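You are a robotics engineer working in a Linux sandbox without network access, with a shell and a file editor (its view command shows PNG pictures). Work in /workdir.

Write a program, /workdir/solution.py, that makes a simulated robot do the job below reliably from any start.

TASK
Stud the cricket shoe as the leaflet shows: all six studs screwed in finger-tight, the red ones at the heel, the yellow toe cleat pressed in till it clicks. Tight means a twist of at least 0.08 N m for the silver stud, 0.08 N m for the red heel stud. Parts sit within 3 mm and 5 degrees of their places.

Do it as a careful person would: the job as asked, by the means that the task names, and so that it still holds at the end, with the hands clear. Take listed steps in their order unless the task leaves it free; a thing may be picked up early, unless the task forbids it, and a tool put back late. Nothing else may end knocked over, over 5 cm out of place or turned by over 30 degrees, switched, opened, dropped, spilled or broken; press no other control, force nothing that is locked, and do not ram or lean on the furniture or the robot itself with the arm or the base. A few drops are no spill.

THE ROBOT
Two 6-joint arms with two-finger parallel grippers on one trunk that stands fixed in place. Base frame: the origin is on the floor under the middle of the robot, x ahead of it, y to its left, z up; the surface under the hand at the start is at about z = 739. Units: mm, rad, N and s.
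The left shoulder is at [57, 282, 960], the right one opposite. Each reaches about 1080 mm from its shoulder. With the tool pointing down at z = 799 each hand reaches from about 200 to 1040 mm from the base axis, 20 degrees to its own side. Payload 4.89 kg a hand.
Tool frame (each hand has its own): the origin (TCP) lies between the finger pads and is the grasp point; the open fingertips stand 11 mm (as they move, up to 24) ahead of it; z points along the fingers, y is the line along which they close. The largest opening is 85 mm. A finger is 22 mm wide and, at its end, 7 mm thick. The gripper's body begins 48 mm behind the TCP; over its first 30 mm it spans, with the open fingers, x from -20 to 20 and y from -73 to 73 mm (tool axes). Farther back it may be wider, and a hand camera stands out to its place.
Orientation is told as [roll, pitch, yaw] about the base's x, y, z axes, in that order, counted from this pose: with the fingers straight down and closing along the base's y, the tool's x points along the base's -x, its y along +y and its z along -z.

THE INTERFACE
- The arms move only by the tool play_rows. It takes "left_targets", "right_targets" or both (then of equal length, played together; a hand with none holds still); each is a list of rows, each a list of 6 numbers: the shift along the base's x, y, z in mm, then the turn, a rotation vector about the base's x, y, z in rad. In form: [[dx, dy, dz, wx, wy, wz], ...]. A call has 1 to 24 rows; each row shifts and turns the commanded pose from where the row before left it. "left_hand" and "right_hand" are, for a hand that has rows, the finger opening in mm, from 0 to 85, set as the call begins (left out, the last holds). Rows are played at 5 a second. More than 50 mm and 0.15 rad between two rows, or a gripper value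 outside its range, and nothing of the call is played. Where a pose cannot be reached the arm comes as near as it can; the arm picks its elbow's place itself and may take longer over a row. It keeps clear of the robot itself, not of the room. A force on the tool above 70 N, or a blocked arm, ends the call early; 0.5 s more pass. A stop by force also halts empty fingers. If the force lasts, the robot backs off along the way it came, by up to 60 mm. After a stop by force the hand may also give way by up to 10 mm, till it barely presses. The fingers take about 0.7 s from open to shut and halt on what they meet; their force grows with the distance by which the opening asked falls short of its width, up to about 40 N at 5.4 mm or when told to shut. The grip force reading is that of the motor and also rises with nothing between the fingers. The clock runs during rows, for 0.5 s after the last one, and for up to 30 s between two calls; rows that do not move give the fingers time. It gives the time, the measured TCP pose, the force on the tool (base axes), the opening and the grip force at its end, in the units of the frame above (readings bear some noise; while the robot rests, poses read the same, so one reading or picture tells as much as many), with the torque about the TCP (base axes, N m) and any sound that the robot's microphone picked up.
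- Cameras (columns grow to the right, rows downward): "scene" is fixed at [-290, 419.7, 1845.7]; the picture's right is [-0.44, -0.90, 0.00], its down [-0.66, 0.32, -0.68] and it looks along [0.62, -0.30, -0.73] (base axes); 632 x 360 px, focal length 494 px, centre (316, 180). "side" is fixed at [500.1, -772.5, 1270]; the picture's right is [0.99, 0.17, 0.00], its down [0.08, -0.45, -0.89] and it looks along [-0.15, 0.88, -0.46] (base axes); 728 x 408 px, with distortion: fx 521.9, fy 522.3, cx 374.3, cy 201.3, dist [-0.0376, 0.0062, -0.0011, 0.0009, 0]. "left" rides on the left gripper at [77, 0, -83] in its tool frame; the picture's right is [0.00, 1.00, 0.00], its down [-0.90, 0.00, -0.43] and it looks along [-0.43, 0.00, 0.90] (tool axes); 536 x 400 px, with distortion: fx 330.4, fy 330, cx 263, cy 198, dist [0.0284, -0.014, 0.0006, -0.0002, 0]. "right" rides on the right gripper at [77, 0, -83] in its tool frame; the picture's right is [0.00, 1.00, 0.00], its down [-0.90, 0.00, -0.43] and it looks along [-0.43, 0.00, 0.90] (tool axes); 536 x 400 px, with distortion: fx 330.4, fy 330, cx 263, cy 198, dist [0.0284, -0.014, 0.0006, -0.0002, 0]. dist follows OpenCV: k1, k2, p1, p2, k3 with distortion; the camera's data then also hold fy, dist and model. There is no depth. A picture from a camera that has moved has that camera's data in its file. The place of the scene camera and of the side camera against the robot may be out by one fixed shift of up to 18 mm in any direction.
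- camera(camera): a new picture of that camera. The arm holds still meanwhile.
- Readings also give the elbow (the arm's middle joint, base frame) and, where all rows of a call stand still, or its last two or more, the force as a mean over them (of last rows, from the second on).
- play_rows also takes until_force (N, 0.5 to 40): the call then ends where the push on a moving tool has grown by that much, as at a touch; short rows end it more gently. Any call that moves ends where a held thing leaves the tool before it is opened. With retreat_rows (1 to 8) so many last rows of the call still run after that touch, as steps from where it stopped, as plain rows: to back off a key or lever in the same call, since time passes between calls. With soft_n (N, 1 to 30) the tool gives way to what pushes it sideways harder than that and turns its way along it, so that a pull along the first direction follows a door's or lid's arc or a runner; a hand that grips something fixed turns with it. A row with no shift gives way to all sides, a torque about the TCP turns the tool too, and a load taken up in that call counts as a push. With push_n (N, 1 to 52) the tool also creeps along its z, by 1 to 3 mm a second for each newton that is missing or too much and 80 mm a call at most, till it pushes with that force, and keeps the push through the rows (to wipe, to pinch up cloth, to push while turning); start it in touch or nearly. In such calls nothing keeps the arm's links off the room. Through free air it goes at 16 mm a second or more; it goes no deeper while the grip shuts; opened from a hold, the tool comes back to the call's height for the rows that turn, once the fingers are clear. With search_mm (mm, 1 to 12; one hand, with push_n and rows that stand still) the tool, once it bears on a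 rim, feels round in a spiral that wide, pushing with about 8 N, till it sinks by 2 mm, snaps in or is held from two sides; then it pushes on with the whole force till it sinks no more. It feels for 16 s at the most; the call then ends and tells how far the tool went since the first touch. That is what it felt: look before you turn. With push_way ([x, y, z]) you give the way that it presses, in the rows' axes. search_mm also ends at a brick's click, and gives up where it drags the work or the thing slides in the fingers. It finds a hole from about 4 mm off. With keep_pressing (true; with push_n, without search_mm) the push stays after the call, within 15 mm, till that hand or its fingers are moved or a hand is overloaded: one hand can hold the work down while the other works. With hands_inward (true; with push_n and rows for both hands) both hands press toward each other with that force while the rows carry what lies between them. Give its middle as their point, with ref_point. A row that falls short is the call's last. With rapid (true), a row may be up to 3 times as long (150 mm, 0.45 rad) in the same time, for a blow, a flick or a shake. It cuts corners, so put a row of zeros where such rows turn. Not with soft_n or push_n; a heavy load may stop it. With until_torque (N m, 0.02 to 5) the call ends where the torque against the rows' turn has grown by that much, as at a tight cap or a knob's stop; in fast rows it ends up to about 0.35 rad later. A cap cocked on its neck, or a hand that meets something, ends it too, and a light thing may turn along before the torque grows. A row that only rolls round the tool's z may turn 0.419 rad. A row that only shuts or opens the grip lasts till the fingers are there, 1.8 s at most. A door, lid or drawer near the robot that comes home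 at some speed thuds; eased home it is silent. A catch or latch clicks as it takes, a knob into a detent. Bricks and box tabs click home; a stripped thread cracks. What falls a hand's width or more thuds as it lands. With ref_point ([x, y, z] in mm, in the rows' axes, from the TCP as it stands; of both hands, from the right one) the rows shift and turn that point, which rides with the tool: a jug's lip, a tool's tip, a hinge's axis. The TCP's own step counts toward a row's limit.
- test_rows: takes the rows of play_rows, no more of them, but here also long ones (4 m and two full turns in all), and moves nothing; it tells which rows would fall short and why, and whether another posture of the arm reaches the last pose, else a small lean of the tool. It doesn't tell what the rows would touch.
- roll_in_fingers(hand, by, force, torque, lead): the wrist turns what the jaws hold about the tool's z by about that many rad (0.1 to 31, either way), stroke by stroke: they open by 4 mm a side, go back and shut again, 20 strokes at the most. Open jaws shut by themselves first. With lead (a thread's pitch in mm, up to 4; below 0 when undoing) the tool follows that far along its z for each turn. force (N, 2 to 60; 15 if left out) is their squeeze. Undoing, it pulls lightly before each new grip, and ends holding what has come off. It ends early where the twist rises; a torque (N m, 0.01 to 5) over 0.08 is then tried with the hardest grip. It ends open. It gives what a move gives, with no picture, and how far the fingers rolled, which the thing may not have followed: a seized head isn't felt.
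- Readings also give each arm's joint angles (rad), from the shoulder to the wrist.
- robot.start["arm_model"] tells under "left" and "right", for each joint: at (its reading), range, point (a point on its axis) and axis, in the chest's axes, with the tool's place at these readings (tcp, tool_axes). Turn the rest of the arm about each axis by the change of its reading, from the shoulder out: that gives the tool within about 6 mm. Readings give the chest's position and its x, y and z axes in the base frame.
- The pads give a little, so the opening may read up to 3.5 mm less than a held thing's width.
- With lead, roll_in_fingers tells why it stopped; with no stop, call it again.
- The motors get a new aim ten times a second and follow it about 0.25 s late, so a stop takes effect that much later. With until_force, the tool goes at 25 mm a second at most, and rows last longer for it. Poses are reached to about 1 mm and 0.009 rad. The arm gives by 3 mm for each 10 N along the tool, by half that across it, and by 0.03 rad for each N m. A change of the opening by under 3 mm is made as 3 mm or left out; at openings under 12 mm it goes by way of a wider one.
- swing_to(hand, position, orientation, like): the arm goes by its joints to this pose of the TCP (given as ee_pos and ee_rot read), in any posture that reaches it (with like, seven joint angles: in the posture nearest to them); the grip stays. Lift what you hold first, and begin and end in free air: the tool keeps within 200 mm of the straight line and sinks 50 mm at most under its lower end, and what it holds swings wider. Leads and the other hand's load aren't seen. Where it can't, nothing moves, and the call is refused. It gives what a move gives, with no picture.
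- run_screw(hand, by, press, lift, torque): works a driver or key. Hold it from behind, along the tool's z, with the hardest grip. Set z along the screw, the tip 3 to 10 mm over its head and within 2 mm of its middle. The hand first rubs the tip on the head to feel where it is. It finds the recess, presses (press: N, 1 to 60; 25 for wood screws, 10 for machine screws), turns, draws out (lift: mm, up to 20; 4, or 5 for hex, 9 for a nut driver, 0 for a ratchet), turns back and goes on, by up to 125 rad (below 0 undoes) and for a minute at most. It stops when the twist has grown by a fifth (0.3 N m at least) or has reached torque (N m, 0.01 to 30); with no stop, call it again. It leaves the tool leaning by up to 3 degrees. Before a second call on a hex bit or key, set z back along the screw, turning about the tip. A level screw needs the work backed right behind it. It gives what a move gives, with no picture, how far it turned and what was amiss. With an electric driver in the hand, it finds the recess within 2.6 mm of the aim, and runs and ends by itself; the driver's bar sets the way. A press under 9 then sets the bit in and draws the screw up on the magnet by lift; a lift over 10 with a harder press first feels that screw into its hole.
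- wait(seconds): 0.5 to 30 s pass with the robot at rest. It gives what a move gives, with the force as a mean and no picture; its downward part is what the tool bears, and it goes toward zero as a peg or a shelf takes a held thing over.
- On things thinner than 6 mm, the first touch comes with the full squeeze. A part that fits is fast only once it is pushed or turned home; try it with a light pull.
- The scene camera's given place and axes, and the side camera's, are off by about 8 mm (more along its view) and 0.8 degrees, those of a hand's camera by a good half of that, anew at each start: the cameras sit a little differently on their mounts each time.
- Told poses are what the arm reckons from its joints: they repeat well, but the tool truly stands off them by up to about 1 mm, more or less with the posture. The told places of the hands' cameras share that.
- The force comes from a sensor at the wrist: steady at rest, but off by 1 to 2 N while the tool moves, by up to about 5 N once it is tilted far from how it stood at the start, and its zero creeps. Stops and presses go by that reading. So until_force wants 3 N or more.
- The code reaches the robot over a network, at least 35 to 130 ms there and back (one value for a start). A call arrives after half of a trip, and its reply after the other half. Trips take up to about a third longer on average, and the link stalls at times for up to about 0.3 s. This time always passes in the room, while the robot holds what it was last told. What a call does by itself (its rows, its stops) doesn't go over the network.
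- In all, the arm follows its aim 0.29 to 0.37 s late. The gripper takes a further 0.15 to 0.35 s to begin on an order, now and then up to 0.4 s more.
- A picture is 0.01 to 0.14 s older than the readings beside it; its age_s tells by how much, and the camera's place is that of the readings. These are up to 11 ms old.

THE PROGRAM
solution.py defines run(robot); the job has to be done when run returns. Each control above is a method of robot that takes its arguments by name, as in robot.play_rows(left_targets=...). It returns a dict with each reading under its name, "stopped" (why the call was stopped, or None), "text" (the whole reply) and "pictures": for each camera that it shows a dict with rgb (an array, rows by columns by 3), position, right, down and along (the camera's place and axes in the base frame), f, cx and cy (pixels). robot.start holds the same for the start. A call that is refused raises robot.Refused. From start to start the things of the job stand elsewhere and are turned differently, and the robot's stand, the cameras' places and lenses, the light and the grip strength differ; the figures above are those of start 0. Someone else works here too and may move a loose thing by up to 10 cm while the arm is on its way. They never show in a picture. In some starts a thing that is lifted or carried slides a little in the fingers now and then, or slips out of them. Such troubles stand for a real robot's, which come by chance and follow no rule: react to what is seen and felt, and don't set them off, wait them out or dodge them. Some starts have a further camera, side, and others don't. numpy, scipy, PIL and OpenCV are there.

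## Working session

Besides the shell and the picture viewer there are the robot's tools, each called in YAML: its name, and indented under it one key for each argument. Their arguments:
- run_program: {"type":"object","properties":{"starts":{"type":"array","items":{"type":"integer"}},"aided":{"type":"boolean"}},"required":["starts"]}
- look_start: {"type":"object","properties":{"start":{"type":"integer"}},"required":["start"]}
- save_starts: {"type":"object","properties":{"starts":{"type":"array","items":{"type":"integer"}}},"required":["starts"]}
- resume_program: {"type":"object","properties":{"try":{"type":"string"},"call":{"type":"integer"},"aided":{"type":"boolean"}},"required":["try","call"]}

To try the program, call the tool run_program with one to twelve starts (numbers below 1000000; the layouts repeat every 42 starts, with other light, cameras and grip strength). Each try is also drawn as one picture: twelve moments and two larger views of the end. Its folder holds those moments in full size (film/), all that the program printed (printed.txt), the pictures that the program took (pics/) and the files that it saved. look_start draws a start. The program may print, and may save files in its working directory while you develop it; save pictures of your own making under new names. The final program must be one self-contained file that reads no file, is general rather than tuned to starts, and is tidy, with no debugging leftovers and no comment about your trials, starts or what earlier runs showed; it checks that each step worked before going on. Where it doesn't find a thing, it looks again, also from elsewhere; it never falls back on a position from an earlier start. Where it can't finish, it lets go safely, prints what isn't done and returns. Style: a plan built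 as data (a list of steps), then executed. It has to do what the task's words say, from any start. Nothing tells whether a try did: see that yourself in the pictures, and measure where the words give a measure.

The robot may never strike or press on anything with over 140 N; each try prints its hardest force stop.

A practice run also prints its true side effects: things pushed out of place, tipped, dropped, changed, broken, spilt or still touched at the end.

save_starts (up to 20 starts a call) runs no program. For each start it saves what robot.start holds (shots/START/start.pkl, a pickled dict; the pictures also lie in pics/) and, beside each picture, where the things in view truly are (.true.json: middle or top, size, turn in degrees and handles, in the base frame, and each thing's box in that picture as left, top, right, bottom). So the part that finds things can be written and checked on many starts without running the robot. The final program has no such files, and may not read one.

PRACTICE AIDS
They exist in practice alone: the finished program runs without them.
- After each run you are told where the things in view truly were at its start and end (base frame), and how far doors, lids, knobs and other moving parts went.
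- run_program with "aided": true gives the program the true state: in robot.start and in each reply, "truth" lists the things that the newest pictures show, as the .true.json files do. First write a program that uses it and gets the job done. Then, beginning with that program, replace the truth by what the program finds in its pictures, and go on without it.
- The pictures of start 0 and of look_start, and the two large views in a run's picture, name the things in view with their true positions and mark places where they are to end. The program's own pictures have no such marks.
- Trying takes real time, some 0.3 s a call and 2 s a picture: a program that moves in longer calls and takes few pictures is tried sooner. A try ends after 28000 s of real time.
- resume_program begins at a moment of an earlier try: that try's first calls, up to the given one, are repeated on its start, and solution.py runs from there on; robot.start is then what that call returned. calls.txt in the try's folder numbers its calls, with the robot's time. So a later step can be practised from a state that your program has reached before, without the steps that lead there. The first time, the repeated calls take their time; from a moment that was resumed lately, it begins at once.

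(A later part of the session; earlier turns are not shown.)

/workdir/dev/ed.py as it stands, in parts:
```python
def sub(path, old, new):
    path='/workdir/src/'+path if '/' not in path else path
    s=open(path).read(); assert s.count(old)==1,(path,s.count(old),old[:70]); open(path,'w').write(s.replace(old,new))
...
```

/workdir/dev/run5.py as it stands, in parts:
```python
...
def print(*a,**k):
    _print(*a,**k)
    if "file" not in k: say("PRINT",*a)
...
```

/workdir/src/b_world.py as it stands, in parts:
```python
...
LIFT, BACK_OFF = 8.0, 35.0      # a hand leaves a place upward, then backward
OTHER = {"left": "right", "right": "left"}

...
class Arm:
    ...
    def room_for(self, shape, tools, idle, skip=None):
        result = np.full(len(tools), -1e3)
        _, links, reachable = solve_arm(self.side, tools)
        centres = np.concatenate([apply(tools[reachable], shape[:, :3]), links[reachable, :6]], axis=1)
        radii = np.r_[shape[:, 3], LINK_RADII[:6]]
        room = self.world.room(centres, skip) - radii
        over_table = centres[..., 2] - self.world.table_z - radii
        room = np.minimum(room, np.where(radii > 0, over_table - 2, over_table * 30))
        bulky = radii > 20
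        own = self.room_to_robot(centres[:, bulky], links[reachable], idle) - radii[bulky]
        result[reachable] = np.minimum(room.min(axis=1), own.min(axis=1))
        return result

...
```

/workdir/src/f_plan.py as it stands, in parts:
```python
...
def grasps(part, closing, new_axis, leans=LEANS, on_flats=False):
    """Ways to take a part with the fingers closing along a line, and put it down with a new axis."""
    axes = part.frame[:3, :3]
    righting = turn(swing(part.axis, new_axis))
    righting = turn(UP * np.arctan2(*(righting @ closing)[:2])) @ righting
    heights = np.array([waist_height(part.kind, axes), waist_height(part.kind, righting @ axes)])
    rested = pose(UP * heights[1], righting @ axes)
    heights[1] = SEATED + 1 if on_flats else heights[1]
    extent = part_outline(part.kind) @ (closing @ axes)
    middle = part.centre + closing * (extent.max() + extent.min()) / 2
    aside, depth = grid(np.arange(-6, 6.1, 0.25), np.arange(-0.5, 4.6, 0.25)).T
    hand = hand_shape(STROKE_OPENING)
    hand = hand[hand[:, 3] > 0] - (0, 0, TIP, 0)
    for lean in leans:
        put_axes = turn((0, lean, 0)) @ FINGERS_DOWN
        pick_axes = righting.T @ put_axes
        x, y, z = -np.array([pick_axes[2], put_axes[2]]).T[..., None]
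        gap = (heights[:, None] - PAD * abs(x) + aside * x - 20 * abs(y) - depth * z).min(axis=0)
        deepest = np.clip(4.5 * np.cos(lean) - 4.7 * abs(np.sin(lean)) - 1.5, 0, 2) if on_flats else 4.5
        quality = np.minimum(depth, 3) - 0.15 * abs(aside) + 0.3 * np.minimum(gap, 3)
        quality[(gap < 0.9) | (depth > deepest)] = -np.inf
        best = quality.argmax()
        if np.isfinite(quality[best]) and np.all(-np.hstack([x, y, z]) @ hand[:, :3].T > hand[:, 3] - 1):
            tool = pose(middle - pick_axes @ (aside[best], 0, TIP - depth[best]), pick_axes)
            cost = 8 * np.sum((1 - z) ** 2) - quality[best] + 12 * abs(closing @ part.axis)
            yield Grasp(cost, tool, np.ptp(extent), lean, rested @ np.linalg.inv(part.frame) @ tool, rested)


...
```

```bash
cd /workdir && cat src/h_job.py src/z_run.py; cat dev/hooks.py dev/run5.py dev/build.sh dev/tr.sh dev/seg.sh dev/ed.py
```

```text
# ---------------------------------------------------------------- the job

# Overviews of the table: what to look at and from where, in the shoe's frame.
OVERVIEWS = {
    "left": [((0, -140, 10), (0, -220, 430)), ((-240, -130, 10), (-240, -150, 430)),
             ((-220, -110, 10), (-520, -110, 410))],
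    "right": [((200, -90, 10), (480, -90, 410)), ((230, -90, 10), (230, -110, 430)),
              ((20, -130, 10), (40, -300, 420))],
}


class Job:
    def __init__(self, robot):
        self.body, self.world = Body(robot), World()
        self.arms = {side: Arm(self.body, self.world, side) for side in ("left", "right")}
        self.arm = self.arms["left"]
        self.pick = None    # how the part in the hand was taken

    def use(self, arm):
        """Makes one arm the working one and gets the other out of its way."""
        for other in self.arms.values():
            if other is not arm:
                other.park()
        self.arm = arm
        return arm

    def find_shoe(self):
        """Looks for the shoe with a hand's camera, where other pictures hint at it and then all over."""
        hints = [spot_shoe(View(picture)) for picture in self.body.robot.start["pictures"].values()]
        places = [place_of(hint)[:2] for hint in hints if hint is not None][:1]
        for x, y in places + list(product((620, 850, 450), (0, -250, 250))):
            for arm in self.arms.values():
                tools, sight = arm.viewpoints(np.array([x, y, ROUGH_TABLE_Z + SOCKET_HEIGHT]), (380, 460))
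                if len(tools):
                    self.use(arm).travel(tools[np.argmin(arm.effort(tools) + 8 * sight[:, 2])])
                    self.world.shoe = spot_shoe(arm.look())
                    if self.world.shoe is not None:
                        return
        raise Trouble("the shoe is not to be seen")

    def calibrate_hand(self, side):
        """Views the sockets with the hand held in ways that differ as much as they can."""
        arm, world = self.use(self.arms[side]), self.world
        tools, sight = arm.viewpoints(place_of(world.shoe) + UP * SOCKET_HEIGHT, (280, 340, 420))
        if not len(tools):
            raise Trouble(f"the {side} hand cannot get a view of the shoe")
        distance = norm(place_of(tools @ CAMERA_MOUNT) - place_of(world.shoe) - UP * SOCKET_HEIGHT)
        views, novelty = [], np.full((3, len(tools)), [[1.6], [0.7], [0.6]])
        for _ in range(4):
            best = np.argmax((1, 2, 1.5) @ novelty - 0.08 * arm.effort(tools) - 2.5 * sight[:, 2] - distance / 300)
            arm.travel(tools[best])
            views.append(arm.look())
            novelty = np.minimum(novelty, [norm(tools[:, :3, 1] - tools[best, :3, 1]),
                                           norm(tools[:, :3, 2] - tools[best, :3, 2]), norm(sight - sight[best])])
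        arm.mount_error, arm.shoe = calibrate(views, world.shoe)
        world.shoe = arm.shoe
        return views

    def view_table(self, side):
        """Takes overviews of a hand's half of the table."""
        arm, views = self.use(self.arms[side]), []
        for spot, eye in apply(self.world.shoe, OVERVIEWS[side]):
            tools, sight = arm.viewpoints(spot, (420, 470, 530))
            if len(tools):
                across = np.abs(tools[:, :3, 1] @ self.world.shoe[:3, 0])
                cost = 0.1 * arm.effort(tools) - across + norm(place_of(tools @ CAMERA_MOUNT) - eye) / 80
                arm.travel(tools[np.argmin(cost)])
                views.append(arm.look())
        return views

    def close_views(self, target, count=3):
        """Close views of a place from directions that lie well apart, by the hand that sees it better."""
        options = []
        for arm in self.arms.values():
            tools, sight = arm.viewpoints(target, (165, 215, 280, 360), steepest=0.8)
            cost = norm(place_of(tools @ CAMERA_MOUNT) - target) / 60 + 5 * sight[:, 2]
            if len(tools) >= count:
                options.append((np.sort(cost)[:40].mean() + 10 / len(tools) - (arm is self.arm), arm, tools, sight, cost))
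        if not options:
            raise Trouble("no hand can get a close view")
        _, arm, tools, sight, cost = min(options, key=lambda option: option[0])
        self.use(arm)
        views = []
        for _ in range(count):
            best = np.argmin(cost + 0.3 * arm.effort(tools))
            arm.travel(tools[best])
            views.append(interpret(arm.look(), arm.table_colour, arm.shoe))
            cost = cost + 12 * np.maximum(0.5 - norm(sight - sight[best]), 0)
        return views

    def survey(self):
        """Calibrates both hands' cameras and maps the table."""
        world, overviews = self.world, []
        for side, arm in self.arms.items():
            views = self.calibrate_hand(side) + self.view_table(side)
            arm.table_colour = table_chroma(views, arm.shoe)
            overviews += [interpret(view, arm.table_colour, arm.shoe) for view in views]
        world.blocks = find_blocks(overviews, world.shoe)
        world.clutter, world.table_edge = map_clutter(overviews, world)
        world.parts = spot_parts(overviews, world)

    def search(self):
        """Looks over the table anew for the blocks and the loose parts."""
        world = self.world
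        views = [interpret(view, self.arms[side].table_colour, world.shoe)
                 for side in (self.arm.side, OTHER[self.arm.side]) for view in self.view_table(side)]
        world.parts = spot_parts(views, world)

    def find_part(self, kind):
        """A loose part of this kind, with its frame freshly measured from close by."""
        world = self.world
        if not any(part.kind == kind for part in world.parts):
            self.search()
        parts = [part for part in world.parts if part.kind == kind]
        if not parts:
            raise Trouble(f"no loose {kind} part is to be seen")
        part = min(parts, key=lambda part: (part.failures, not part.handled, -world.room(part.centre + UP * 25, part)))
        views = self.close_views(part.centre)
        others = [other for other in world.parts if other is not part]
        spots = [spot for spot in spot_parts(views, world) if spot.kind == kind and norm(spot.centre - part.centre) < 140
                 and all(norm(spot.centre - other.centre) > 14 for other in others)]
        spot = min(spots, key=lambda spot: norm(spot.centre - part.centre), default=part)
        if norm(spot.centre - part.centre) > 20:
            part.frame = spot.frame
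            raise Trouble(f"the {kind} part has moved")
        frame, match = fit_part(views, kind, spot.centre, world.table_z)
        if match < 0.27:
            world.parts = others
            raise Trouble(f"the {kind} part is not where it was")
        part.frame = at_rest(Part(kind, frame))
        return part

    # Handling a part.

    def take(self, pick, part):
        arm, grasp = self.use(pick.arm), pick.grasp
        arm.grip(pick.opening)
        arm.travel(backed(grasp.tool))
        shift, match = track(arm.look(), part, 4.0)
        if match < 0.2 or norm(shift) > 3:
            raise Trouble(f"the {part.kind} part has moved")
        goal = shifted(grasp.tool, shift)
        if arm.come_down(goal):
            if norm(place_of(arm.tool) - place_of(goal)) > 3:
                raise Trouble("the fingers met something beside the part")
            arm.glide(shifted(arm.aim, UP * 0.6))
        hold = np.linalg.inv(grasp.carried) @ grasp.rested
        hold[:3:2, 3] = within(arm.tool, part.centre + shift)[::2]
        if arm.grip(0) < 12:
            raise Trouble(f"the fingers missed the {part.kind} part")
        self.world.parts.remove(part)
        arm.load, self.pick = Part(part.kind, hold, part.failures, handled=True), pick
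        arm.withdraw()

    def check_load(self, arm):
        """Looks how the part sits between the fingers, and gives that view."""
        view, load = arm.look(), arm.load
        if arm.opening < 12:
            raise Trouble(f"the {load.kind} part has slipped out of the fingers")
        shift, match = track(view, Part(load.kind, arm.tool @ load.frame), 5.0)
        load.frame = shifted(load.frame, shift @ arm.tool[:3, :3])
        return view

    def put_down(self, arm, frame):
        """Puts the held part on the table so that it lies at a frame."""
        arm.travel(backed(frame @ np.linalg.inv(arm.load.frame)))
        self.check_load(arm)
        arm.come_down(frame @ np.linalg.inv(arm.load.frame), beyond=5)
        self.world.parts.append(arm.release())

    def offer(self, arm, socket, yaw):
        """Sets the held part's stem in a socket. Gives the place of the socket's mouth."""
        mouth = apply(arm.shoe, [(*SOCKETS[socket], SOCKET_HEIGHT)])[0]
        axes = turn(UP * yaw) @ self.pick.grasp.carried[:3, :3]

        def over(place):
            return pose(place + UP * WAIST - axes @ arm.load.centre, axes)

        arm.travel(shifted(over(mouth), UP * 22 - 14 * axes[:, 0] * (1, 1, 0)))
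        view = self.check_load(arm)
        pixel = socket_pixel(view, mouth, 3)
        if pixel is not None:
            eye = place_of(view.frame)
            mouth = eye + view.rays(pixel)[0] * norm(mouth - eye)
        if not arm.come_down(over(mouth), beyond=9):
            raise Trouble("the part did not touch its socket")
        return mouth

    def fasten(self, planner, pick):
        """Takes the held part to its socket and screws or presses it home."""
        arm, stroke = pick.arm, planner.strokes[pick.arm, pick.grasp.lean]
        mouth = self.offer(arm, planner.socket, stroke.start)
        if SHAPES[arm.load.kind].threaded:
            part = Screwing(arm, mouth, stroke.span).run()
        else:
            part = press_home(arm, mouth)
        self.world.fitted[planner.socket] = part
        track(arm.look(), part, 5.0)

    def recover(self, planner):
        """Gets the hand into free air, and what it still holds safely onto the table."""
        arm = self.arm
        if arm.opening < 12:
            arm.load = None
            arm.grip(STROKE_OPENING)
        if arm.is_down:
            arm.withdraw()
        for spot in planner.open_ground(Part("", arm.tool)) if arm.load else []:
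            for frame in planner.placings(None, self.pick, spot)[:1]:
                return self.put_down(arm, frame @ self.pick.grasp.rested)

    def fit(self, kind, socket):
        """Fits one part, after as many moves as it takes to get a good hold on it."""
        planner = Planner(self.world, list(self.arms.values()), socket, kind)
        for _ in range(14):
            part = None
            try:
                self.recover(planner)
                part = self.find_part(kind)
                pick = planner.fitting_pick(part, part.frame)
                if pick:
                    self.take(pick, part)
                    return self.fasten(planner, pick)
                move = planner.standing_move(part, part.frame) or planner.laying_move(part)
                if not move:
                    raise Trouble(f"no hand can get at the {kind} part")
                self.take(move[0], part)
                self.put_down(move[0].arm, move[1])
            except Trouble as trouble:
                print(f"{socket}: {trouble}")
                for troubled in filter(None, (part, self.arm.load)):
                    troubled.failures += 1
        self.recover(planner)
        raise Trouble("too many tries went wrong")


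# ---------------------------------------------------------------- the plan

Step = namedtuple("Step", "what action arguments")


def build_plan():
    studs = [("silver", socket) for socket in ("far ball", "far front", "near ball", "near front")]
    studs += [("red", socket) for socket in ("far heel", "near heel")]
    return [
        Step("find the shoe", Job.find_shoe, ()),
        Step("survey the table", Job.survey, ()),
        *(Step(f"screw a {kind} stud into the {socket} socket", Job.fit, (kind, socket)) for kind, socket in studs),
        Step("press the yellow cleat into the toe socket", Job.fit, ("yellow", "toe")),
    ]


def run(robot):
    job, plan = Job(robot), build_plan()
    for number, step in enumerate(plan):
        try:
            step.action(job, *step.arguments)
        except Trouble as trouble:
            print(f"Stopped, as {trouble}. Not done:", "; ".join(step.what for step in plan[number:]))
            break
    job.arm.park()


# ---- development only
import pickle, time, sys
LOG = {"views": [], "notes": []}
def say(*a):
    with np.printoptions(precision=2, suppress=True, linewidth=200):
        with open("trace.txt", "a") as f: print(*a, file=f)
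_call = Body.call
def _logged(self, control, **k):
    r = _call(self, control, **k)
    self.n = getattr(self, "n", 0) + 1
    if "truth" in r: self.truth = r["truth"]
    if control == "camera":
        LOG["views"].append(dict(n=self.n, side=k["camera"], picture=r["pictures"][k["camera"]], truth=r.get("truth"),
                                 readings={a: b for a, b in self.readings.items() if a not in ("pictures", "truth", "text")}))
        say(self.n, "camera", k["camera"], "view", len(LOG["views"]) - 1)
    elif "left_ee_pos" in r:
        h = k.get("hand") or ("left" if "left_targets" in k else "right")
        extra = [l for l in r["text"].split("\n") if not l.startswith(("left_", "right_", "chest", "t:", "right joints", "left joints"))]
        f, names = sys._getframe(1), []
        while f and len(names) < 4: names.append(f.f_code.co_name); f = f.f_back
        say(self.n, r["t"], h[0], "<".join(names[1:]), len(k.get(h + "_targets", [])), r[h + "_ee_pos"], r[h + "_ee_rot"], "F", r[h + "_force"], "Tz", r[h + "_torque"][2], "w", r[h + "_gripper_width"], r[h + "_gripper_force"], *[e[:160] for e in extra])
    return r
Body.call = _logged
def dump(job):
    LOG["cal"] = {s: (a.mount_error, a.shoe) for s, a in job.arms.items()}
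    LOG["truth0"] = job.body.robot.start.get("truth")
    pickle.dump(LOG, open("log.pkl", "wb"))
def _wrap(name, show):
    f = globals()[name]
    def g(*a, **k):
        r = f(*a, **k); say("   >", name, *show(r, *a)); return r
    globals()[name] = g
_wrap("track", lambda r, v, p, reach: (p.kind, "shift(tool)", r[0] @ v.tool[:3, :3], "match %.2f" % r[1], "at", within(v.tool, p.centre)))
_wrap("fit_part", lambda r, v, kind, guess, z: (kind, place_of(r[0]), "tilt %.0f" % np.degrees(Part(kind, r[0]).tilt), "match %.2f" % r[1], "off guess", place_of(r[0]) - guess))
def truth_near(job, place):
    T = [t for t in getattr(job.body, "truth", []) if t["size"][0] < 20]
    if T:
        t = min(T, key=lambda t: norm(np.array(t["centre"]) - place)); say("   TRUE", t["name"][:6], t["centre"], "yaw", t["yaw"], "tilt", t["tilt"], t["foot_top_z"])

_fit=Job.fit
def _f(job,kind,socket):
    say("=====",socket,job.body.readings["t"]); return _fit(job,kind,socket)
Job.fit=_f
_take=Job.take
def _t(job,pick,part):
    truth_near(job,part.centre); g=pick.grasp
    say("PICK",pick.arm.side,"lean %.0f put lean %.0f to tilt %.0f cost %.1f open %.0f"%(np.degrees(np.arccos(-g.tool[2,2].clip(-1,1))),np.degrees(g.lean),np.degrees(Part("",g.rested).tilt),pick.cost,pick.opening),within(job.world.shoe,part.centre)); _take(job,pick,part); truth_near(job,place_of(pick.arm.tool))
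Job.take=_t
_offer=Job.offer
def _o(job,arm,socket,yaw):
    m=_offer(job,arm,socket,yaw); say("OFFER socket shift",m-apply(arm.shoe,[(*SOCKETS[socket],SOCKET_HEIGHT)])[0],"tip",apply(arm.tool@arm.load.frame,[-UP*WAIST])[0]-m,"pulled",place_of(arm.tool)-place_of(arm.aim)); truth_near(job,m); return m
Job.offer=_o
_init=Job.__init__
def _i(job,robot): _init(job,robot); LOGJOB.append(job)
Job.__init__=_i; LOGJOB=[]
_print=print
def print(*a,**k):
    _print(*a,**k)
    if "file" not in k: say("PRINT",*a)
_run=run
def run(robot):
    try: _run(robot)
    finally: dump(LOGJOB[0])
#!/bin/sh
# usage: build.sh [dev run file]
cd /workdir
cat src/[a-y]_*.py > dev/core.py
if [ -n "$1" ]; then cat dev/core.py dev/hooks.py "$@" > solution.py; else cat dev/core.py src/z_run.py > solution.py; fi
#!/bin/sh
# notes only
grep -vE '^[0-9]+ ' /workdir/runs/$1/trace.txt | cut -c1-${2:-150}
#!/bin/sh
# seg.sh run pattern occurrence before after
n=$(grep -n -E "$2" /workdir/runs/$1/trace.txt | sed -n "${3:-1}p" | cut -d: -f1)
sed -n "$((n-${4:-0})),$((n+${5:-10}))p" /workdir/runs/$1/trace.txt | sed -E 's/ ([a-z_]+<[a-z_]+)<[a-z_<>]*/ \1/; s/stopped in (row [0-9]+) \([a-z]+ hand\): (.{22}).*/\1 \2/; s/, /,/g' | cut -c1-190
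def sub(path, old, new):
    path='/workdir/src/'+path if '/' not in path else path
    s=open(path).read(); assert s.count(old)==1,(path,s.count(old),old[:70]); open(path,'w').write(s.replace(old,new))
def between(path, a, b, new):
    path='/workdir/src/'+path if '/' not in path else path
    s=open(path).read(); assert s.count(a)==1,(path,s.count(a),a); i=s.index(a); j=s.index(b,i) if b else len(s); open(path,'w').write(s[:i]+new+s[j:])
```

```bash
cd /workdir && python - <<'E'
import sys; sys.path.insert(0,'dev')
from ed import *
sub('f_plan.py','''        quality = np.minimum(depth, 3) - 0.15 * abs(aside) + 0.3 * np.minimum(gap, 3)
        quality[(gap < 0.9) | (depth > deepest)] = -np.inf
''','''        quality = np.minimum(depth, 3.5) - 0.15 * abs(aside) + 0.3 * np.minimum(gap, 3)
        quality[(gap < (0.9 if on_flats else -BRUSH)) | (depth > deepest)] = -np.inf
''')
sub('b_world.py','''over_table - 2, over_table * 30))''','''over_table - 2, (over_table + BRUSH + 0.9) * 30))''')
sub('b_world.py','''OTHER = {''','''BRUSH = 0.5                     # how far fingertips may be aimed into the table; the arm yields
OTHER = {''')
E
sh dev/build.sh src/z_run.py dev/run5.py && python -c "import ast;ast.parse(open('solution.py').read())"
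```

```text
(no output)
```

run_program:
  starts: [0,8,9,25]
  aided: true

```text
start 0: the program ran to its end; ended at 1654 s after 902 calls; force stops 0; side effects: none; picture: runs/021_start0/film.png
truly, at the start (base frame, mm): silver stud middle [314.0, 106.0, 749.0], turned 20.0 degrees; silver stud middle [422.0, -49.0, 749.0], turned -107.0 degrees; silver stud middle [331.0, -182.0, 749.0], turned -40.0 degrees; silver stud middle [449.0, -242.0, 749.0], turned 22.0 degrees; red heel stud middle [434.0, 59.0, 747.0], turned -39.0 degrees; red heel stud middle [456.0, -185.0, 747.0], turned 73.0 degrees; yellow toe cleat middle [451.0, 18.0, 746.0], turned -40.0 degrees; long air duct middle [565.0, 345.0, 799.0], turned -82.0 degrees; short air duct middle [571.0, 275.0, 772.0], turned -82.0 degrees; orange nozzle middle [438.0, 340.0, 783.0], turned -87.0 degrees; boot warmer leaflet middle [749.0, 531.0, 872.0], turned -85.0 degrees; stud leaflet middle [770.0, 27.0, 872.0], turned -72.0 degrees; orange nozzle middle [399.0, 261.0, 783.0], turned -87.0 degrees; long stud block middle [391.0, -161.0, 748.0], turned -85.0 degrees; black riser middle [478.0, -365.0, 760.0], turned -81.0 degrees; dark side brush middle [601.0, -390.0, 755.0], turned -85.0 degrees
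truly, at the end (base frame, mm): silver stud middle [559.0, -112.0, 915.0], turned -164.0 degrees; silver stud middle [505.0, -117.0, 915.0], turned -40.0 degrees; silver stud middle [560.0, -64.0, 915.0], turned 87.0 degrees; silver stud middle [499.0, -69.0, 915.0], turned 143.0 degrees; red heel stud middle [496.0, 48.0, 918.0], turned 35.0 degrees; red heel stud middle [542.0, 52.0, 918.0], turned 35.0 degrees; yellow toe cleat middle [534.0, -157.0, 915.0], turned 42.0 degrees; flat tread brush middle [410.0, -511.0, 759.0], turned -87.0 degrees; charcoal filter middle [326.0, 556.0, 764.0], turned -81.0 degrees; boot warmer base middle [496.0, 510.0, 767.0], turned -85.0 degrees; orange nozzle middle [438.0, 340.0, 783.0], turned -87.0 degrees

start 8: the program ran to its end; ended at 1653 s after 961 calls; force stops 0; side effects: none; picture: runs/021_start8/film.png
truly, at the start (base frame, mm): silver stud middle [720.0, 142.0, 747.0], turned -96.0 degrees; silver stud middle [648.0, -51.0, 747.0], turned 149.0 degrees; silver stud middle [708.0, -124.0, 745.0], turned -90.0 degrees; silver stud middle [619.0, -255.0, 745.0], turned 100.0 degrees; red heel stud middle [741.0, 99.0, 745.0], turned -119.0 degrees; red heel stud middle [750.0, -159.0, 745.0], turned -175.0 degrees; yellow toe cleat middle [733.0, 1.0, 744.0], turned 141.0 degrees; orange nozzle middle [692.0, 268.0, 781.0], turned -87.0 degrees
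truly, at the end (base frame, mm): silver stud middle [854.0, -105.0, 913.0], turned 72.0 degrees; silver stud middle [800.0, -110.0, 913.0], turned 12.0 degrees; silver stud middle [794.0, -62.0, 913.0], turned -65.0 degrees; silver stud middle [855.0, -56.0, 913.0], turned -94.0 degrees; red heel stud middle [790.0, 55.0, 916.0], turned -138.0 degrees; red heel stud middle [836.0, 59.0, 916.0], turned -145.0 degrees; yellow toe cleat middle [830.0, -150.0, 913.0], turned -111.0 degrees
far heel: the left hand did not get to its aim: None

start 9: the program ran to its end; ended at 1706 s after 918 calls; force stops 0; side effects: none; picture: runs/021_start9/film.png
truly, at the start (base frame, mm): silver stud middle [367.0, 136.0, 754.0], turned -2.0 degrees; silver stud middle [334.0, -137.0, 755.0], turned 82.0 degrees; silver stud middle [299.0, -187.0, 755.0], turned 172.0 degrees; silver stud middle [324.0, -298.0, 755.0], turned 167.0 degrees; red heel stud middle [375.0, -41.0, 753.0], turned -75.0 degrees; red heel stud middle [436.0, -239.0, 753.0], turned -140.0 degrees; yellow toe cleat middle [310.0, -93.0, 753.0], turned -151.0 degrees; long stud block middle [389.0, -223.0, 755.0], turned -88.0 degrees; long air duct middle [588.0, 273.0, 806.0], turned -85.0 degrees; black riser middle [465.0, -431.0, 767.0], turned -84.0 degrees; orange nozzle middle [418.0, 198.0, 790.0], turned -90.0 degrees; short air duct middle [590.0, 203.0, 779.0], turned -85.0 degrees; orange nozzle middle [461.0, 275.0, 790.0], turned -90.0 degrees; dark side brush middle [586.0, -462.0, 762.0], turned -88.0 degrees; orange clamp knob middle [375.0, -444.0, 754.0], turned -88.0 degrees
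truly, at the end (base frame, mm): silver stud middle [501.0, -137.0, 922.0], turned -100.0 degrees; silver stud middle [504.0, -185.0, 922.0], turned -163.0 degrees; silver stud middle [562.0, -135.0, 922.0], turned -159.0 degrees; silver stud middle [558.0, -183.0, 922.0], turned -40.0 degrees; red heel stud middle [504.0, -20.0, 924.0], turned -94.0 degrees; red heel stud middle [550.0, -18.0, 924.0], turned 29.0 degrees; yellow toe cleat middle [532.0, -227.0, 921.0], turned -53.0 degrees; flat tread brush middle [390.0, -573.0, 766.0], turned -90.0 degrees; black riser middle [465.0, -431.0, 767.0], turned -84.0 degrees; orange clamp knob middle [375.0, -444.0, 754.0], turned -88.0 degrees

start 25: the program ran to its end; ended at 2176 s after 1345 calls; force stops 0; side effects: none; picture: runs/021_start25/film.png
truly, at the start (base frame, mm): silver stud middle [810.0, 147.0, 754.0], turned 21.0 degrees; silver stud middle [836.0, -114.0, 754.0], turned -156.0 degrees; silver stud middle [960.0, -84.0, 754.0], turned 166.0 degrees; silver stud middle [929.0, -208.0, 754.0], turned -86.0 degrees; red heel stud middle [738.0, -3.0, 752.0], turned -133.0 degrees; red heel stud middle [978.0, -137.0, 752.0], turned -173.0 degrees; yellow toe cleat middle [863.0, 60.0, 752.0], turned 103.0 degrees; orange nozzle middle [656.0, 247.0, 789.0], turned -52.0 degrees; orange nozzle middle [642.0, 333.0, 789.0], turned -52.0 degrees; filter hood middle [504.0, 354.0, 755.0], turned -50.0 degrees
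truly, at the end (base frame, mm): silver stud middle [960.0, -2.0, 921.0], turned 85.0 degrees; silver stud middle [1001.0, 33.0, 921.0], turned -145.0 degrees; silver stud middle [974.0, 73.0, 921.0], turned -140.0 degrees; silver stud middle [928.0, 34.0, 921.0], turned -93.0 degrees; red heel stud middle [858.0, 128.0, 923.0], turned -130.0 degrees; red heel stud middle [893.0, 158.0, 923.0], turned 112.0 degrees; yellow toe cleat middle [1007.0, -18.0, 920.0], turned -150.0 degrees; charcoal filter middle [427.0, 446.0, 770.0], turned -46.0 degrees
```

View /workdir/runs/021_start0/film.png

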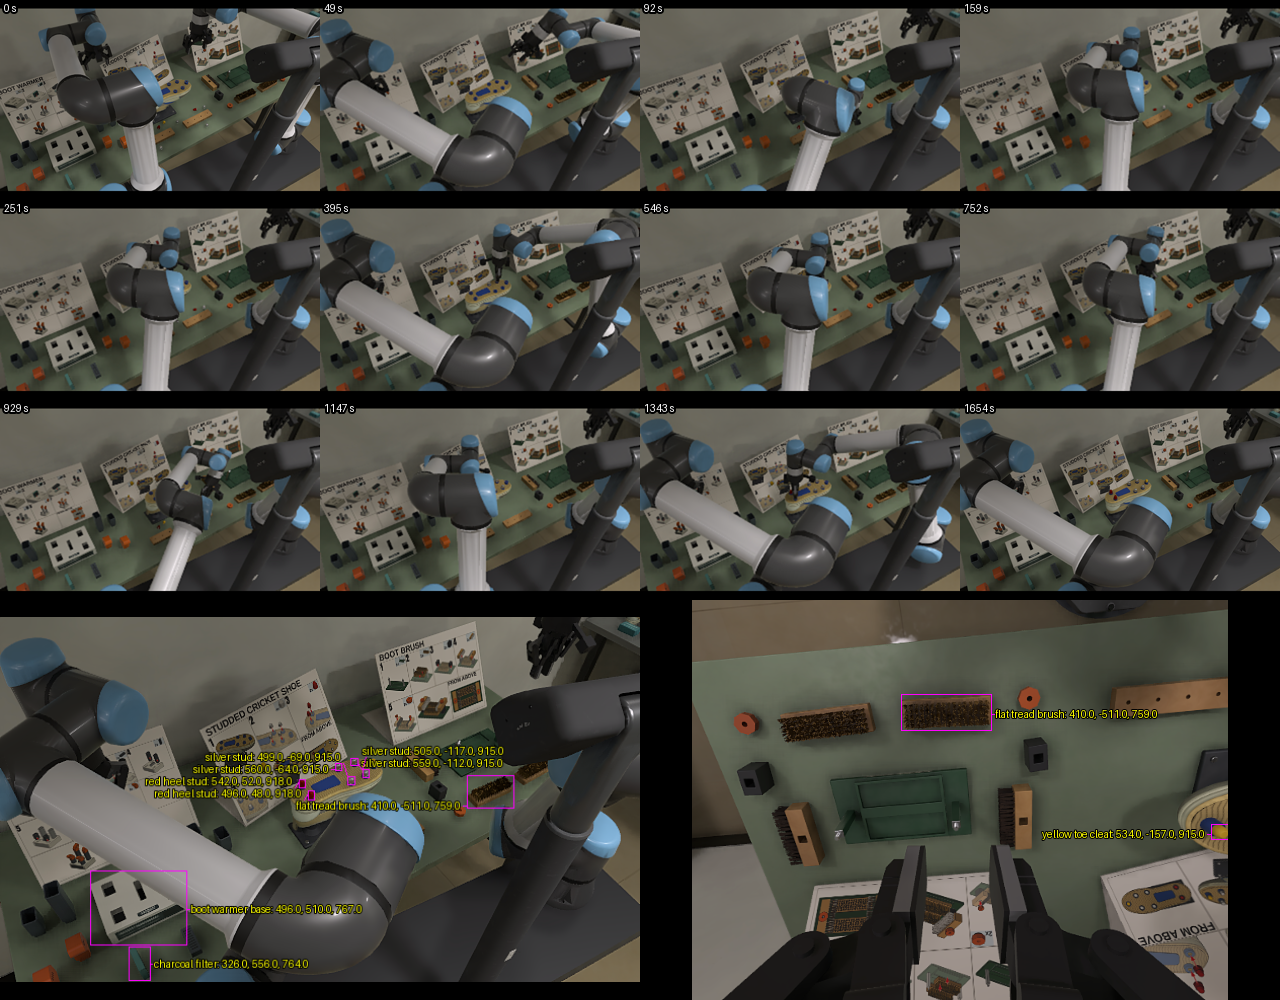

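```bash
cd /workdir; for s in 0 8 9 25; do echo == $s; grep -E "TIGHT|PRESSED|PRINT" runs/021_start$s/trace.txt | cut -c1-140; done; sh dev/seg.sh 021_start0 TIGHT 1 32 8; ls runs/021_start0
```

```text
== 0
TIGHT after 37.76 height [-1.13 -0.36  6.41]
TIGHT after 37.79 height [0.31 0.11 8.2 ]
TIGHT after 37.75 height [-0.24 -0.33  7.05]
TIGHT after 37.76 height [-0.33 -0.38  6.27]
TIGHT after 37.73 height [ 0.61 -0.03  6.87]
TIGHT after 37.74 height [ 0.28 -0.3   5.21]
PRESSED snap [-5. -3. 24.] [ 0.08 -0.08  5.8 ]
== 8
TIGHT after 37.75 height [-0.25  0.76  6.65]
TIGHT after 37.78 height [0.6  0.92 6.11]
TIGHT after 37.75 height [-0.27 -0.44  6.36]
TIGHT after 37.78 height [0.51 0.72 6.49]
PRINT far heel: the left hand did not get to its aim: None
TIGHT after 37.76 height [-0.71 -0.51  6.03]
TIGHT after 37.77 height [-0.43 -0.32  5.94]
PRESSED snap [-2.3 -1.9 15.2] [-0.34 -0.32  6.87]
== 9
TIGHT after 37.79 height [0.57 0.26 6.01]
TIGHT after 37.76 height [0.46 0.29 6.53]
TIGHT after 37.68 height [-0.07 -0.1   6.71]
TIGHT after 37.76 height [-0.13  0.1   6.97]
TIGHT after 37.79 height [0.31 0.16 6.27]
TIGHT after 37.77 height [ 0.18 -0.23  6.47]
PRESSED snap [-4.   2.  19.3] [0.51 0.24 5.61]
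== 25
TIGHT after 37.75 height [-0.33  0.03  6.74]
TIGHT after 37.78 height [ 0.25 -0.5   6.75]
TIGHT after 37.76 height [-0.26 -0.12  5.8 ]
TIGHT after 37.76 height [0.15 0.05 6.31]
TIGHT after 37.75 height [-0.19 -0.86  5.83]
TIGHT after 37.75 height [0.2  0.73 6.8 ]
PRESSED snap [-14.5  -7.8  28. ] [3.18 1.22 3.35]
117 232.4 r tighten<run 0 [389.8,-499.8,1199.9] [-0.004,-0.001,0.0] F [0.1,0.1,-0.3] Tz 0.0 w 85.3 0.1
118 233.5 r tighten<run 0 [389.8,-499.8,1199.9] [-0.004,-0.001,0.0] F [0.3,-0.4,-0.3] Tz 0.01 w 85.3 0.0
119 234.5 l turn<tighten 1 [559.5,-63.7,939.6] [0.002,0.0,1.047] F [0.1,-0.4,0.9] Tz 0.11 w 14.8 39.4
120 235.6 r tighten<run 0 [389.8,-499.8,1199.9] [-0.004,-0.001,0.0] F [0.5,-0.1,-0.3] Tz 0.02 w 85.3 0.1
121 236.8 r tighten<run 0 [389.8,-499.8,1199.9] [-0.004,-0.001,0.0] F [0.4,-0.1,-0.1] Tz 0.01 w 85.3 0.0
122 237.9 r tighten<run 0 [389.8,-499.8,1199.9] [-0.004,-0.001,0.0] F [0.6,-0.2,-0.4] Tz 0.0 w 85.3 0.1
123 238.9 l turn<tighten 1 [559.5,-63.7,939.6] [0.001,0.0,1.03] F [0.1,-0.4,0.9] Tz 0.12 w 14.8 39.3
124 240.1 r tighten<run 0 [389.8,-499.8,1199.9] [-0.004,-0.001,0.0] F [0.6,-0.1,-0.3] Tz 0.0 w 85.3 0.0
125 241.2 r tighten<run 0 [389.8,-499.8,1199.9] [-0.004,-0.001,0.0] F [0.5,-0.1,-0.2] Tz 0.01 w 85.3 0.1
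126 242.4 r tighten<run 0 [389.8,-499.8,1199.9] [-0.004,-0.001,0.0] F [0.6,0.0,-0.4] Tz 0.01 w 85.3 0.2
127 243.3 l turn<tighten 1 [559.5,-63.7,939.6] [0.002,0.0,1.007] F [0.2,-0.2,0.7] Tz 0.13 w 14.8 39.4
128 244.5 r tighten<run 0 [389.8,-499.8,1199.9] [-0.004,-0.001,0.0] F [0.4,-0.2,-0.2] Tz 0.01 w 85.3 0.1
129 245.6 r tighten<run 0 [389.8,-499.8,1199.9] [-0.004,-0.001,0.0] F [0.6,-0.1,-0.5] Tz 0.01 w 85.3 0.0
130 246.8 r tighten<run 0 [389.8,-499.8,1199.9] [-0.004,-0.001,0.0] F [0.2,-0.1,-0.2] Tz 0.01 w 85.3 0.0
131 247.8 l turn<tighten 1 [559.5,-63.7,939.6] [0.002,0.0,0.988] F [0.3,0.2,0.5] Tz 0.14 w 14.8 39.8
132 248.9 r tighten<run 0 [389.8,-499.8,1199.9] [-0.004,-0.001,0.0] F [0.6,0.1,-0.3] Tz 0.02 w 85.3 0.1
133 250.0 r tighten<run 0 [389.8,-499.8,1199.9] [-0.004,-0.001,0.0] F [0.4,0.0,-0.3] Tz 0.0 w 85.3 0.0
134 251.2 r tighten<run 0 [389.8,-499.8,1199.9] [-0.004,-0.001,0.0] F [0.5,-0.1,-0.1] Tz 0.01 w 85.3 0.1
135 252.2 l turn<tighten 1 [559.4,-63.7,939.6] [0.001,0.0,0.969] F [0.4,-0.7,1.2] Tz 0.15 w 14.8 39.8
136 253.3 r tighten<run 0 [389.8,-499.8,1199.9] [-0.004,-0.001,0.0] F [0.5,0.1,-0.2] Tz 0.01 w 85.3 0.0
137 254.4 r tighten<run 0 [389.8,-499.8,1199.9] [-0.004,-0.001,0.0] F [0.4,0.1,-0.3] Tz 0.01 w 85.3 0.1
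138 255.6 r tighten<run 0 [389.8,-499.8,1199.9] [-0.004,-0.001,0.0] F [0.3,0.0,-0.6] Tz 0.01 w 85.3 0.1
139 256.6 l turn<tighten 1 [559.5,-63.7,939.6] [0.002,0.0,0.955] F [0.4,-1.0,0.7] Tz 0.32 w 14.8 40.1
140 257.6 l turn<run 24 [559.4,-63.7,939.6] [0.001,0.0,0.941] F [0.1,-0.7,0.2] Tz 0.09 w 15.1 39.3 row 2 the torque grew by the
141 259.0 l grip<tighten 1 [559.4,-63.7,939.6] [0.002,0.0,0.944] F [-0.2,-0.3,0.3] Tz -0.01 w 24.7 0.1
142 260.2 r tighten<run 0 [389.8,-499.8,1199.9] [-0.004,-0.001,0.0] F [0.5,-0.2,-0.5] Tz 0.01 w 85.3 0.0
143 261.3 r tighten<run 0 [389.8,-499.8,1199.9] [-0.004,-0.001,0.0] F [0.4,0.1,-0.2] Tz 0.02 w 85.3 0.1
144 262.4 r tighten<run 0 [389.8,-499.8,1199.9] [-0.004,-0.001,0.0] F [0.5,0.1,-0.1] Tz 0.01 w 85.3 0.0
145 264.0 l grip<shut 1 [559.4,-63.7,939.6] [0.0,0.0,0.948] F [-0.5,0.0,0.5] Tz 0.17 w 15.1 40.3
146 265.2 r tighten<run 0 [389.8,-499.8,1199.9] [-0.004,-0.001,0.0] F [0.0,0.2,-0.2] Tz 0.0 w 85.3 0.2
147 266.3 r tighten<run 0 [389.8,-499.8,1199.9] [-0.004,-0.001,0.0] F [0.5,-0.1,-0.3] Tz 0.0 w 85.3 0.1
148 267.4 r tighten<run 0 [389.8,-499.8,1199.9] [-0.004,-0.001,0.0] F [0.4,-0.2,-0.3] Tz 0.01 w 85.3 0.0
TIGHT after 37.76 height [-1.13 -0.36  6.41]
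149 268.8 l grip<release 1 [559.4,-63.7,939.6] [0.002,0.0,0.941] F [0.5,-0.3,0.4] Tz 0.0 w 25.5 0.1
150 270.8 l withdraw<release 6 [559.4,-63.9,982.2] [0.002,0.0,0.941] F [0.4,-0.2,-0.2] Tz -0.03 w 25.5 0.0
151 camera left view 20
   > track silver shift(tool) [-0.99 -0.2  -0.49] match 0.43 at [ 0.58  0.13 65.13]
===== far front 270.8
152 275.0 l travel<close_views 12 [340.4,100.0,818.4] [0.129,0.117,0.028] F [0.6,-0.7,0.7] Tz -0.04 w 25.5 0.0
153 camera left view 21
154 278.6 l travel<close_views 13 [319.3,78.8,818.1] [-0.126,0.117,-1.599] F [0.4,-0.7,0.8] Tz -0.03 w 25.5 0.0
calls.txt
film
film.png
log.pkl
pics
printed.txt
solution.py
trace.txt
```

```bash
cd /workdir && cat > dev/tq.py <<'E'
import sys,re
for run in sys.argv[1:]:
    L=open(f'runs/{run}/trace.txt').read().split('\n')
    for i,l in enumerate(L):
        if l.startswith('TIGHT'):
            out=[]
            j=i-1
            while len(out)<16 and not L[j].startswith('OFFER'):
                m=re.match(r'(\d+) \S+ (\w) (\w+)<(\w+)\S* (\d+) \[.*?\] \[(.*?)\] F \[(.*?)\] Tz (\S+) w (\S+)',L[j])
                if m and m[3] not in('tighten','feel'):
                    tag={'turn':'T','grip':'g'}.get(m[3],m[3])+{'run':'','tighten':'t','reach_back':'b','shut':'s'}.get(m[4],m[4])
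                    out.append('%s%s %.3f:%s'%(tag,'!' if 'stopped' in L[j] else '',float(m[6].split(',')[2]),m[8]) if tag[0]=='T' else '%s:%s/%s'%(tag,m[8],m[9]))
                j-=1
            print(' | '.join(out[::-1][-12:]))
E
python dev/tq.py 021_start0 021_start8 021_start9; sh dev/seg.sh 021_start25 PRESSED 1 14 8;  sh dev/seg.sh 021_start8 PRINT 1 4 3
```

```text
Tt 1.108:0.11 | Tt 1.089:0.13 | Tt 1.072:0.12 | Tt 1.047:0.11 | Tt 1.030:0.12 | Tt 1.007:0.13 | Tt 0.988:0.14 | Tt 0.969:0.15 | Tt 0.955:0.32 | T! 0.941:0.09 | gt:-0.01/24.7 | gs:0.17/15.1
Tt 2.019:0.1 | Tt 2.002:0.1 | Tt 1.979:0.13 | Tt 1.955:0.15 | Tt 1.941:0.15 | Tt 1.917:0.15 | Tt 1.899:0.15 | Tt 1.881:0.16 | T! 1.810:0.05 | gt:0.01/24.7 | gs:0.12/14.8 | Tt 1.798:0.33
Tt 1.094:0.08 | Tt 1.070:0.08 | Tt 1.052:0.12 | Tt 1.030:0.09 | Tt 1.012:0.09 | Tt 0.993:0.11 | Tt 0.970:0.11 | Tt 0.955:0.12 | T! 0.886:0.0 | gt:-0.02/24.7 | gs:0.08/14.8 | Tt 0.876:0.3
Tt 1.091:0.07 | Tt 1.072:0.08 | Tt 1.051:0.1 | Tt 1.031:0.1 | Tt 1.012:0.1 | Tt 0.993:0.11 | Tt 0.971:0.11 | Tt 0.951:0.1 | T! 0.833:0.02 | gt:-0.03/24.7 | gs:0.06/14.8 | Tt 0.824:0.32
Tt 1.295:0.11 | Tt 1.276:0.12 | Tt 1.258:0.12 | Tt 1.234:0.1 | Tt 1.215:0.13 | Tt 1.196:0.14 | Tt 1.173:0.11 | Tt 1.157:0.13 | Tt 1.133:0.11 | T! 1.099:0.05 | gt:0.01/24.7 | gs:0.09/14.8
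Tt 2.430:0.11 | Tt 2.409:0.1 | Tt 2.388:0.12 | Tt 2.367:0.11 | Tt 2.351:0.1 | Tt 2.325:0.11 | Tt 2.311:0.15 | Tt 2.288:0.13 | Tt 2.269:0.15 | T! 2.143:0.04 | gt:0.0/24.7 | gs:0.11/14.8
Tt -1.025:0.12 | Tt -1.040:0.13 | Tt -1.063:0.14 | T -1.131:0.15 | gb:-0.01/24.8 | Tb 2.011:0.0 | gs:0.03/14.8 | T! 1.995:-0.01 | gt:0.02/24.8 | gs:0.02/14.8 | Tt 1.990:0.26 | Tt 1.971:0.32
Tt 1.969:0.11 | Tt 1.955:0.11 | Tt 1.930:0.13 | Tt 1.913:0.14 | Tt 1.892:0.15 | Tt 1.873:0.15 | Tt 1.855:0.16 | Tt 1.834:0.15 | T! 1.729:0.04 | gt:0.01/24.8 | gs:0.09/14.8 | Tt 1.719:0.36
gt:-0.03/24.8 | gs:-0.06/14.8 | Tt -1.515:0.11 | Tt -1.537:0.12 | Tt -1.555:0.05 | Tt -1.580:0.07 | Tt -1.593:0.09 | Tt -1.618:0.11 | Tt -1.635:0.13 | Tt -1.653:0.11 | Tt -1.677:0.12 | Tt -1.695:0.23
Tt 1.963:0.13 | Tt 1.941:0.13 | Tt 1.925:0.13 | Tt 1.902:0.14 | Tt 1.881:0.15 | Tt 1.864:0.15 | Tt 1.843:0.13 | Tt 1.826:0.16 | T! 1.733:0.06 | gt:0.02/24.8 | gs:0.11/15.1 | Tt 1.726:0.32
Tt -1.956:0.13 | Tt -1.972:0.13 | Tt -1.995:0.13 | Tt -2.018:0.12 | gb:-0.04/24.8 | Tb 1.122:0.0 | gs:0.07/14.8 | T! 1.113:-0.04 | gt:0.02/24.8 | gs:0.04/14.8 | Tt 1.105:0.24 | Tt 1.083:0.32
Tt 1.365:0.13 | Tt 1.347:0.14 | Tt 1.325:0.15 | Tt 1.302:0.15 | Tt 1.283:0.15 | Tt 1.264:0.15 | Tt 1.241:0.15 | Tt 1.227:0.15 | T! 1.213:0.03 | gt:0.01/24.8 | gs:0.08/14.8 | Tt 1.209:0.31
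Tt 1.084:0.09 | Tt 1.067:0.11 | Tt 1.042:0.11 | Tt 1.028:0.11 | Tt 1.005:0.14 | Tt 0.988:0.16 | Tt 0.963:0.14 | Tt 0.948:0.14 | T! 0.845:0.02 | gt:0.0/24.8 | gs:0.07/14.8 | Tt 0.838:0.37
Tt 1.028:0.1 | Tt 1.012:0.11 | Tt 0.990:0.12 | Tt 0.969:0.14 | Tt 0.953:0.14 | Tt 0.932:0.15 | Tt 0.909:0.15 | Tt 0.892:0.15 | T! 0.827:0.0 | gt:-0.02/24.8 | gs:0.11/14.8 | Tt 0.829:0.34
gs:0.03/14.8 | Tt 2.098:0.08 | Tt 2.079:0.11 | Tt 2.059:0.14 | Tt 2.040:0.13 | Tt 2.016:0.13 | Tt 2.000:0.15 | Tt 1.976:0.14 | Tt 1.962:0.15 | Tt 1.939:0.17 | Tt 1.918:0.18 | Tt 1.901:0.19
Tt 0.993:0.09 | Tt 0.971:0.09 | Tt 0.949:0.08 | Tt 0.934:0.1 | Tt 0.911:0.11 | Tt 0.888:0.13 | Tt 0.874:0.12 | Tt 0.852:0.13 | T! 0.789:0.0 | gt:0.0/24.8 | gs:0.08/14.8 | Tt 0.780:0.34
Tt 1.298:0.08 | Tt 1.283:0.08 | Tt 1.258:0.08 | Tt 1.243:0.09 | Tt 1.220:0.09 | Tt 1.201:0.09 | Tt 1.183:0.11 | Tt 1.162:0.12 | T! 0.979:-0.03 | gt:-0.04/24.8 | gs:0.01/14.8 | Tt 0.979:0.31
Tt 1.178:0.08 | Tt 1.159:0.09 | Tt 1.142:0.12 | Tt 1.119:0.14 | Tt 1.100:0.13 | Tt 1.082:0.14 | Tt 1.058:0.13 | Tt 1.040:0.15 | Tt 1.018:0.16 | T! 0.937:0.02 | gt:-0.01/24.8 | gs:0.1/14.8
1329 camera right view 90
   > track yellow shift(tool) [0.8  0.48 0.56] match 0.35 at [ 3.82  0.   23.97]
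1330 2146.0 r glide<come_down 3 [998.1,-21.9,958.8] [0.002,-0.614,0.395] F [-0.6,-1.1,-0.1] Tz 0.07 w 14.8 35.7
1331 2150.7 r glide<come_down 23 [998.1,-21.7,945.9] [0.002,-0.613,0.395] F [-0.4,-1.0,1.2] Tz 0.08 w 14.8 35.6 row 21 the force on the tool 
OFFER socket shift [ 0.12 -0.39 -0.02] tip [ 0.29  0.02 -4.68] pulled [ 0.3 -0.1 -0. ]
   TRUE yellow [1007.0,-18.0,922.0] yaw -155.0 tilt 0 [912.0,931.0]
1332 2152.2 r glide<press_home 4 [998.4,-21.2,945.8] [0.0,-0.616,0.394] F [-2.3,-2.1,5.0] Tz 0.06 w 14.8 36.3
1333 2153.7 r glide<press_home 4 [998.4,-21.2,945.7] [0.002,-0.616,0.394] F [-5.7,-3.0,9.1] Tz 0.08 w 14.8 35.3
1334 2155.2 r glide<press_home 4 [998.4,-21.3,945.8] [0.0,-0.618,0.394] F [-8.2,-5.0,13.2] Tz 0.07 w 14.8 35.7
1335 2156.7 r glide<press_home 4 [998.8,-21.2,945.7] [0.0,-0.62,0.394] F [-10.5,-4.9,15.5] Tz 0.1 w 14.8 35.9
1336 2158.2 r glide<press_home 4 [999.1,-21.2,944.6] [0.0,-0.623,0.396] F [-9.8,-4.6,18.6] Tz 0.09 w 14.8 35.9
1337 2159.8 r glide<press_home 5 [999.9,-21.1,944.2] [-0.001,-0.623,0.396] F [-14.1,-7.8,22.4] Tz 0.11 w 14.8 35.8
1338 2161.5 r glide<press_home 5 [999.8,-21.1,944.1] [-0.003,-0.626,0.396] F [-15.0,-7.6,26.4] Tz 0.08 w 14.8 35.9
1339 2163.3 r glide<press_home 5 [1000.7,-20.5,942.3] [-0.002,-0.626,0.396] F [-14.5,-7.8,28.0] Tz 0.08 w 14.8 35.6 heard: snap
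PRESSED snap [-14.5  -7.8  28. ] [3.18 1.22 3.35]
1340 2164.7 r glide<press_home 4 [1000.7,-20.4,942.3] [-0.002,-0.623,0.396] F [-19.6,-9.4,30.6] Tz 0.09 w 14.8 35.6
1341 2168.0 r glide<press_home 13 [1001.1,-20.3,942.4] [0.0,-0.611,0.394] F [-0.1,-1.4,1.4] Tz 0.08 w 14.8 35.8
1342 2169.3 r grip<release 1 [1001.1,-20.3,942.3] [0.0,-0.611,0.394] F [-1.1,-1.1,0.3] Tz 0.07 w 25.6 0.1
1343 2171.2 r withdraw<release 6 [982.6,-28.0,979.4] [0.0,-0.611,0.394] F [-0.6,-1.2,-0.3] Tz 0.07 w 25.6 0.1
1344 camera right view 91
   > track yellow shift(tool) [-0.91 -0.39 -0.41] match 0.49 at [ 9.44  0.49 66.33]
1345 2176.0 r travel<park 20 [390.3,-499.4,1199.2] [-0.002,-0.002,0.0] F [0.1,-0.4,-0.3] Tz 0.0 w 25.6 0.2
605 1040.6 l glide<come_down 18 [731.3,-118.0,775.1] [-0.017,1.045,2.079] F [0.3,0.6,0.8] Tz -0.11 w 16.9 30.2 the left forearm leant on something,up to 74 N hardest press of base,trunk or a
606 1041.9 l grip<release 1 [731.4,-117.9,775.2] [-0.017,1.045,2.079] F [0.7,0.7,0.8] Tz -0.15 w 28.1 0.1 hardest press of base,trunk or arm so far: 74 N stops so far: 1
607 1043.8 l withdraw<release 6 [715.8,-92.3,801.1] [-0.017,1.045,2.079] F [0.4,0.4,1.5] Tz -0.1 w 28.1 0.0 hardest press of base,trunk or arm so far: 74 N stops so far: 1
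608 1045.9 l travel<close_views 5 [701.8,-85.3,813.7] [-0.297,0.719,1.937] F [0.6,0.2,0.9] Tz -0.05 w 28.1 0.1 hardest press of base,trunk or arm so far: 74 N stops so far: 1
PRINT far heel: the left hand did not get to its aim: None
609 1047.4 l travel<close_views 2 [700.3,-84.5,804.7] [-0.281,0.709,1.946] F [0.6,0.8,1.3] Tz -0.09 w 28.1 0.1 hardest press of base,trunk or arm so far: 74 N stops so far: 1
610 camera left view 59
611 1049.7 l travel<close_views 7 [699.2,-131.0,829.5] [-0.527,0.0,2.0] F [-0.5,-0.1,-0.5] Tz 0.0 w 28.1 0.1 hardest press of base,trunk or arm so far: 74 N stops so far: 1
```

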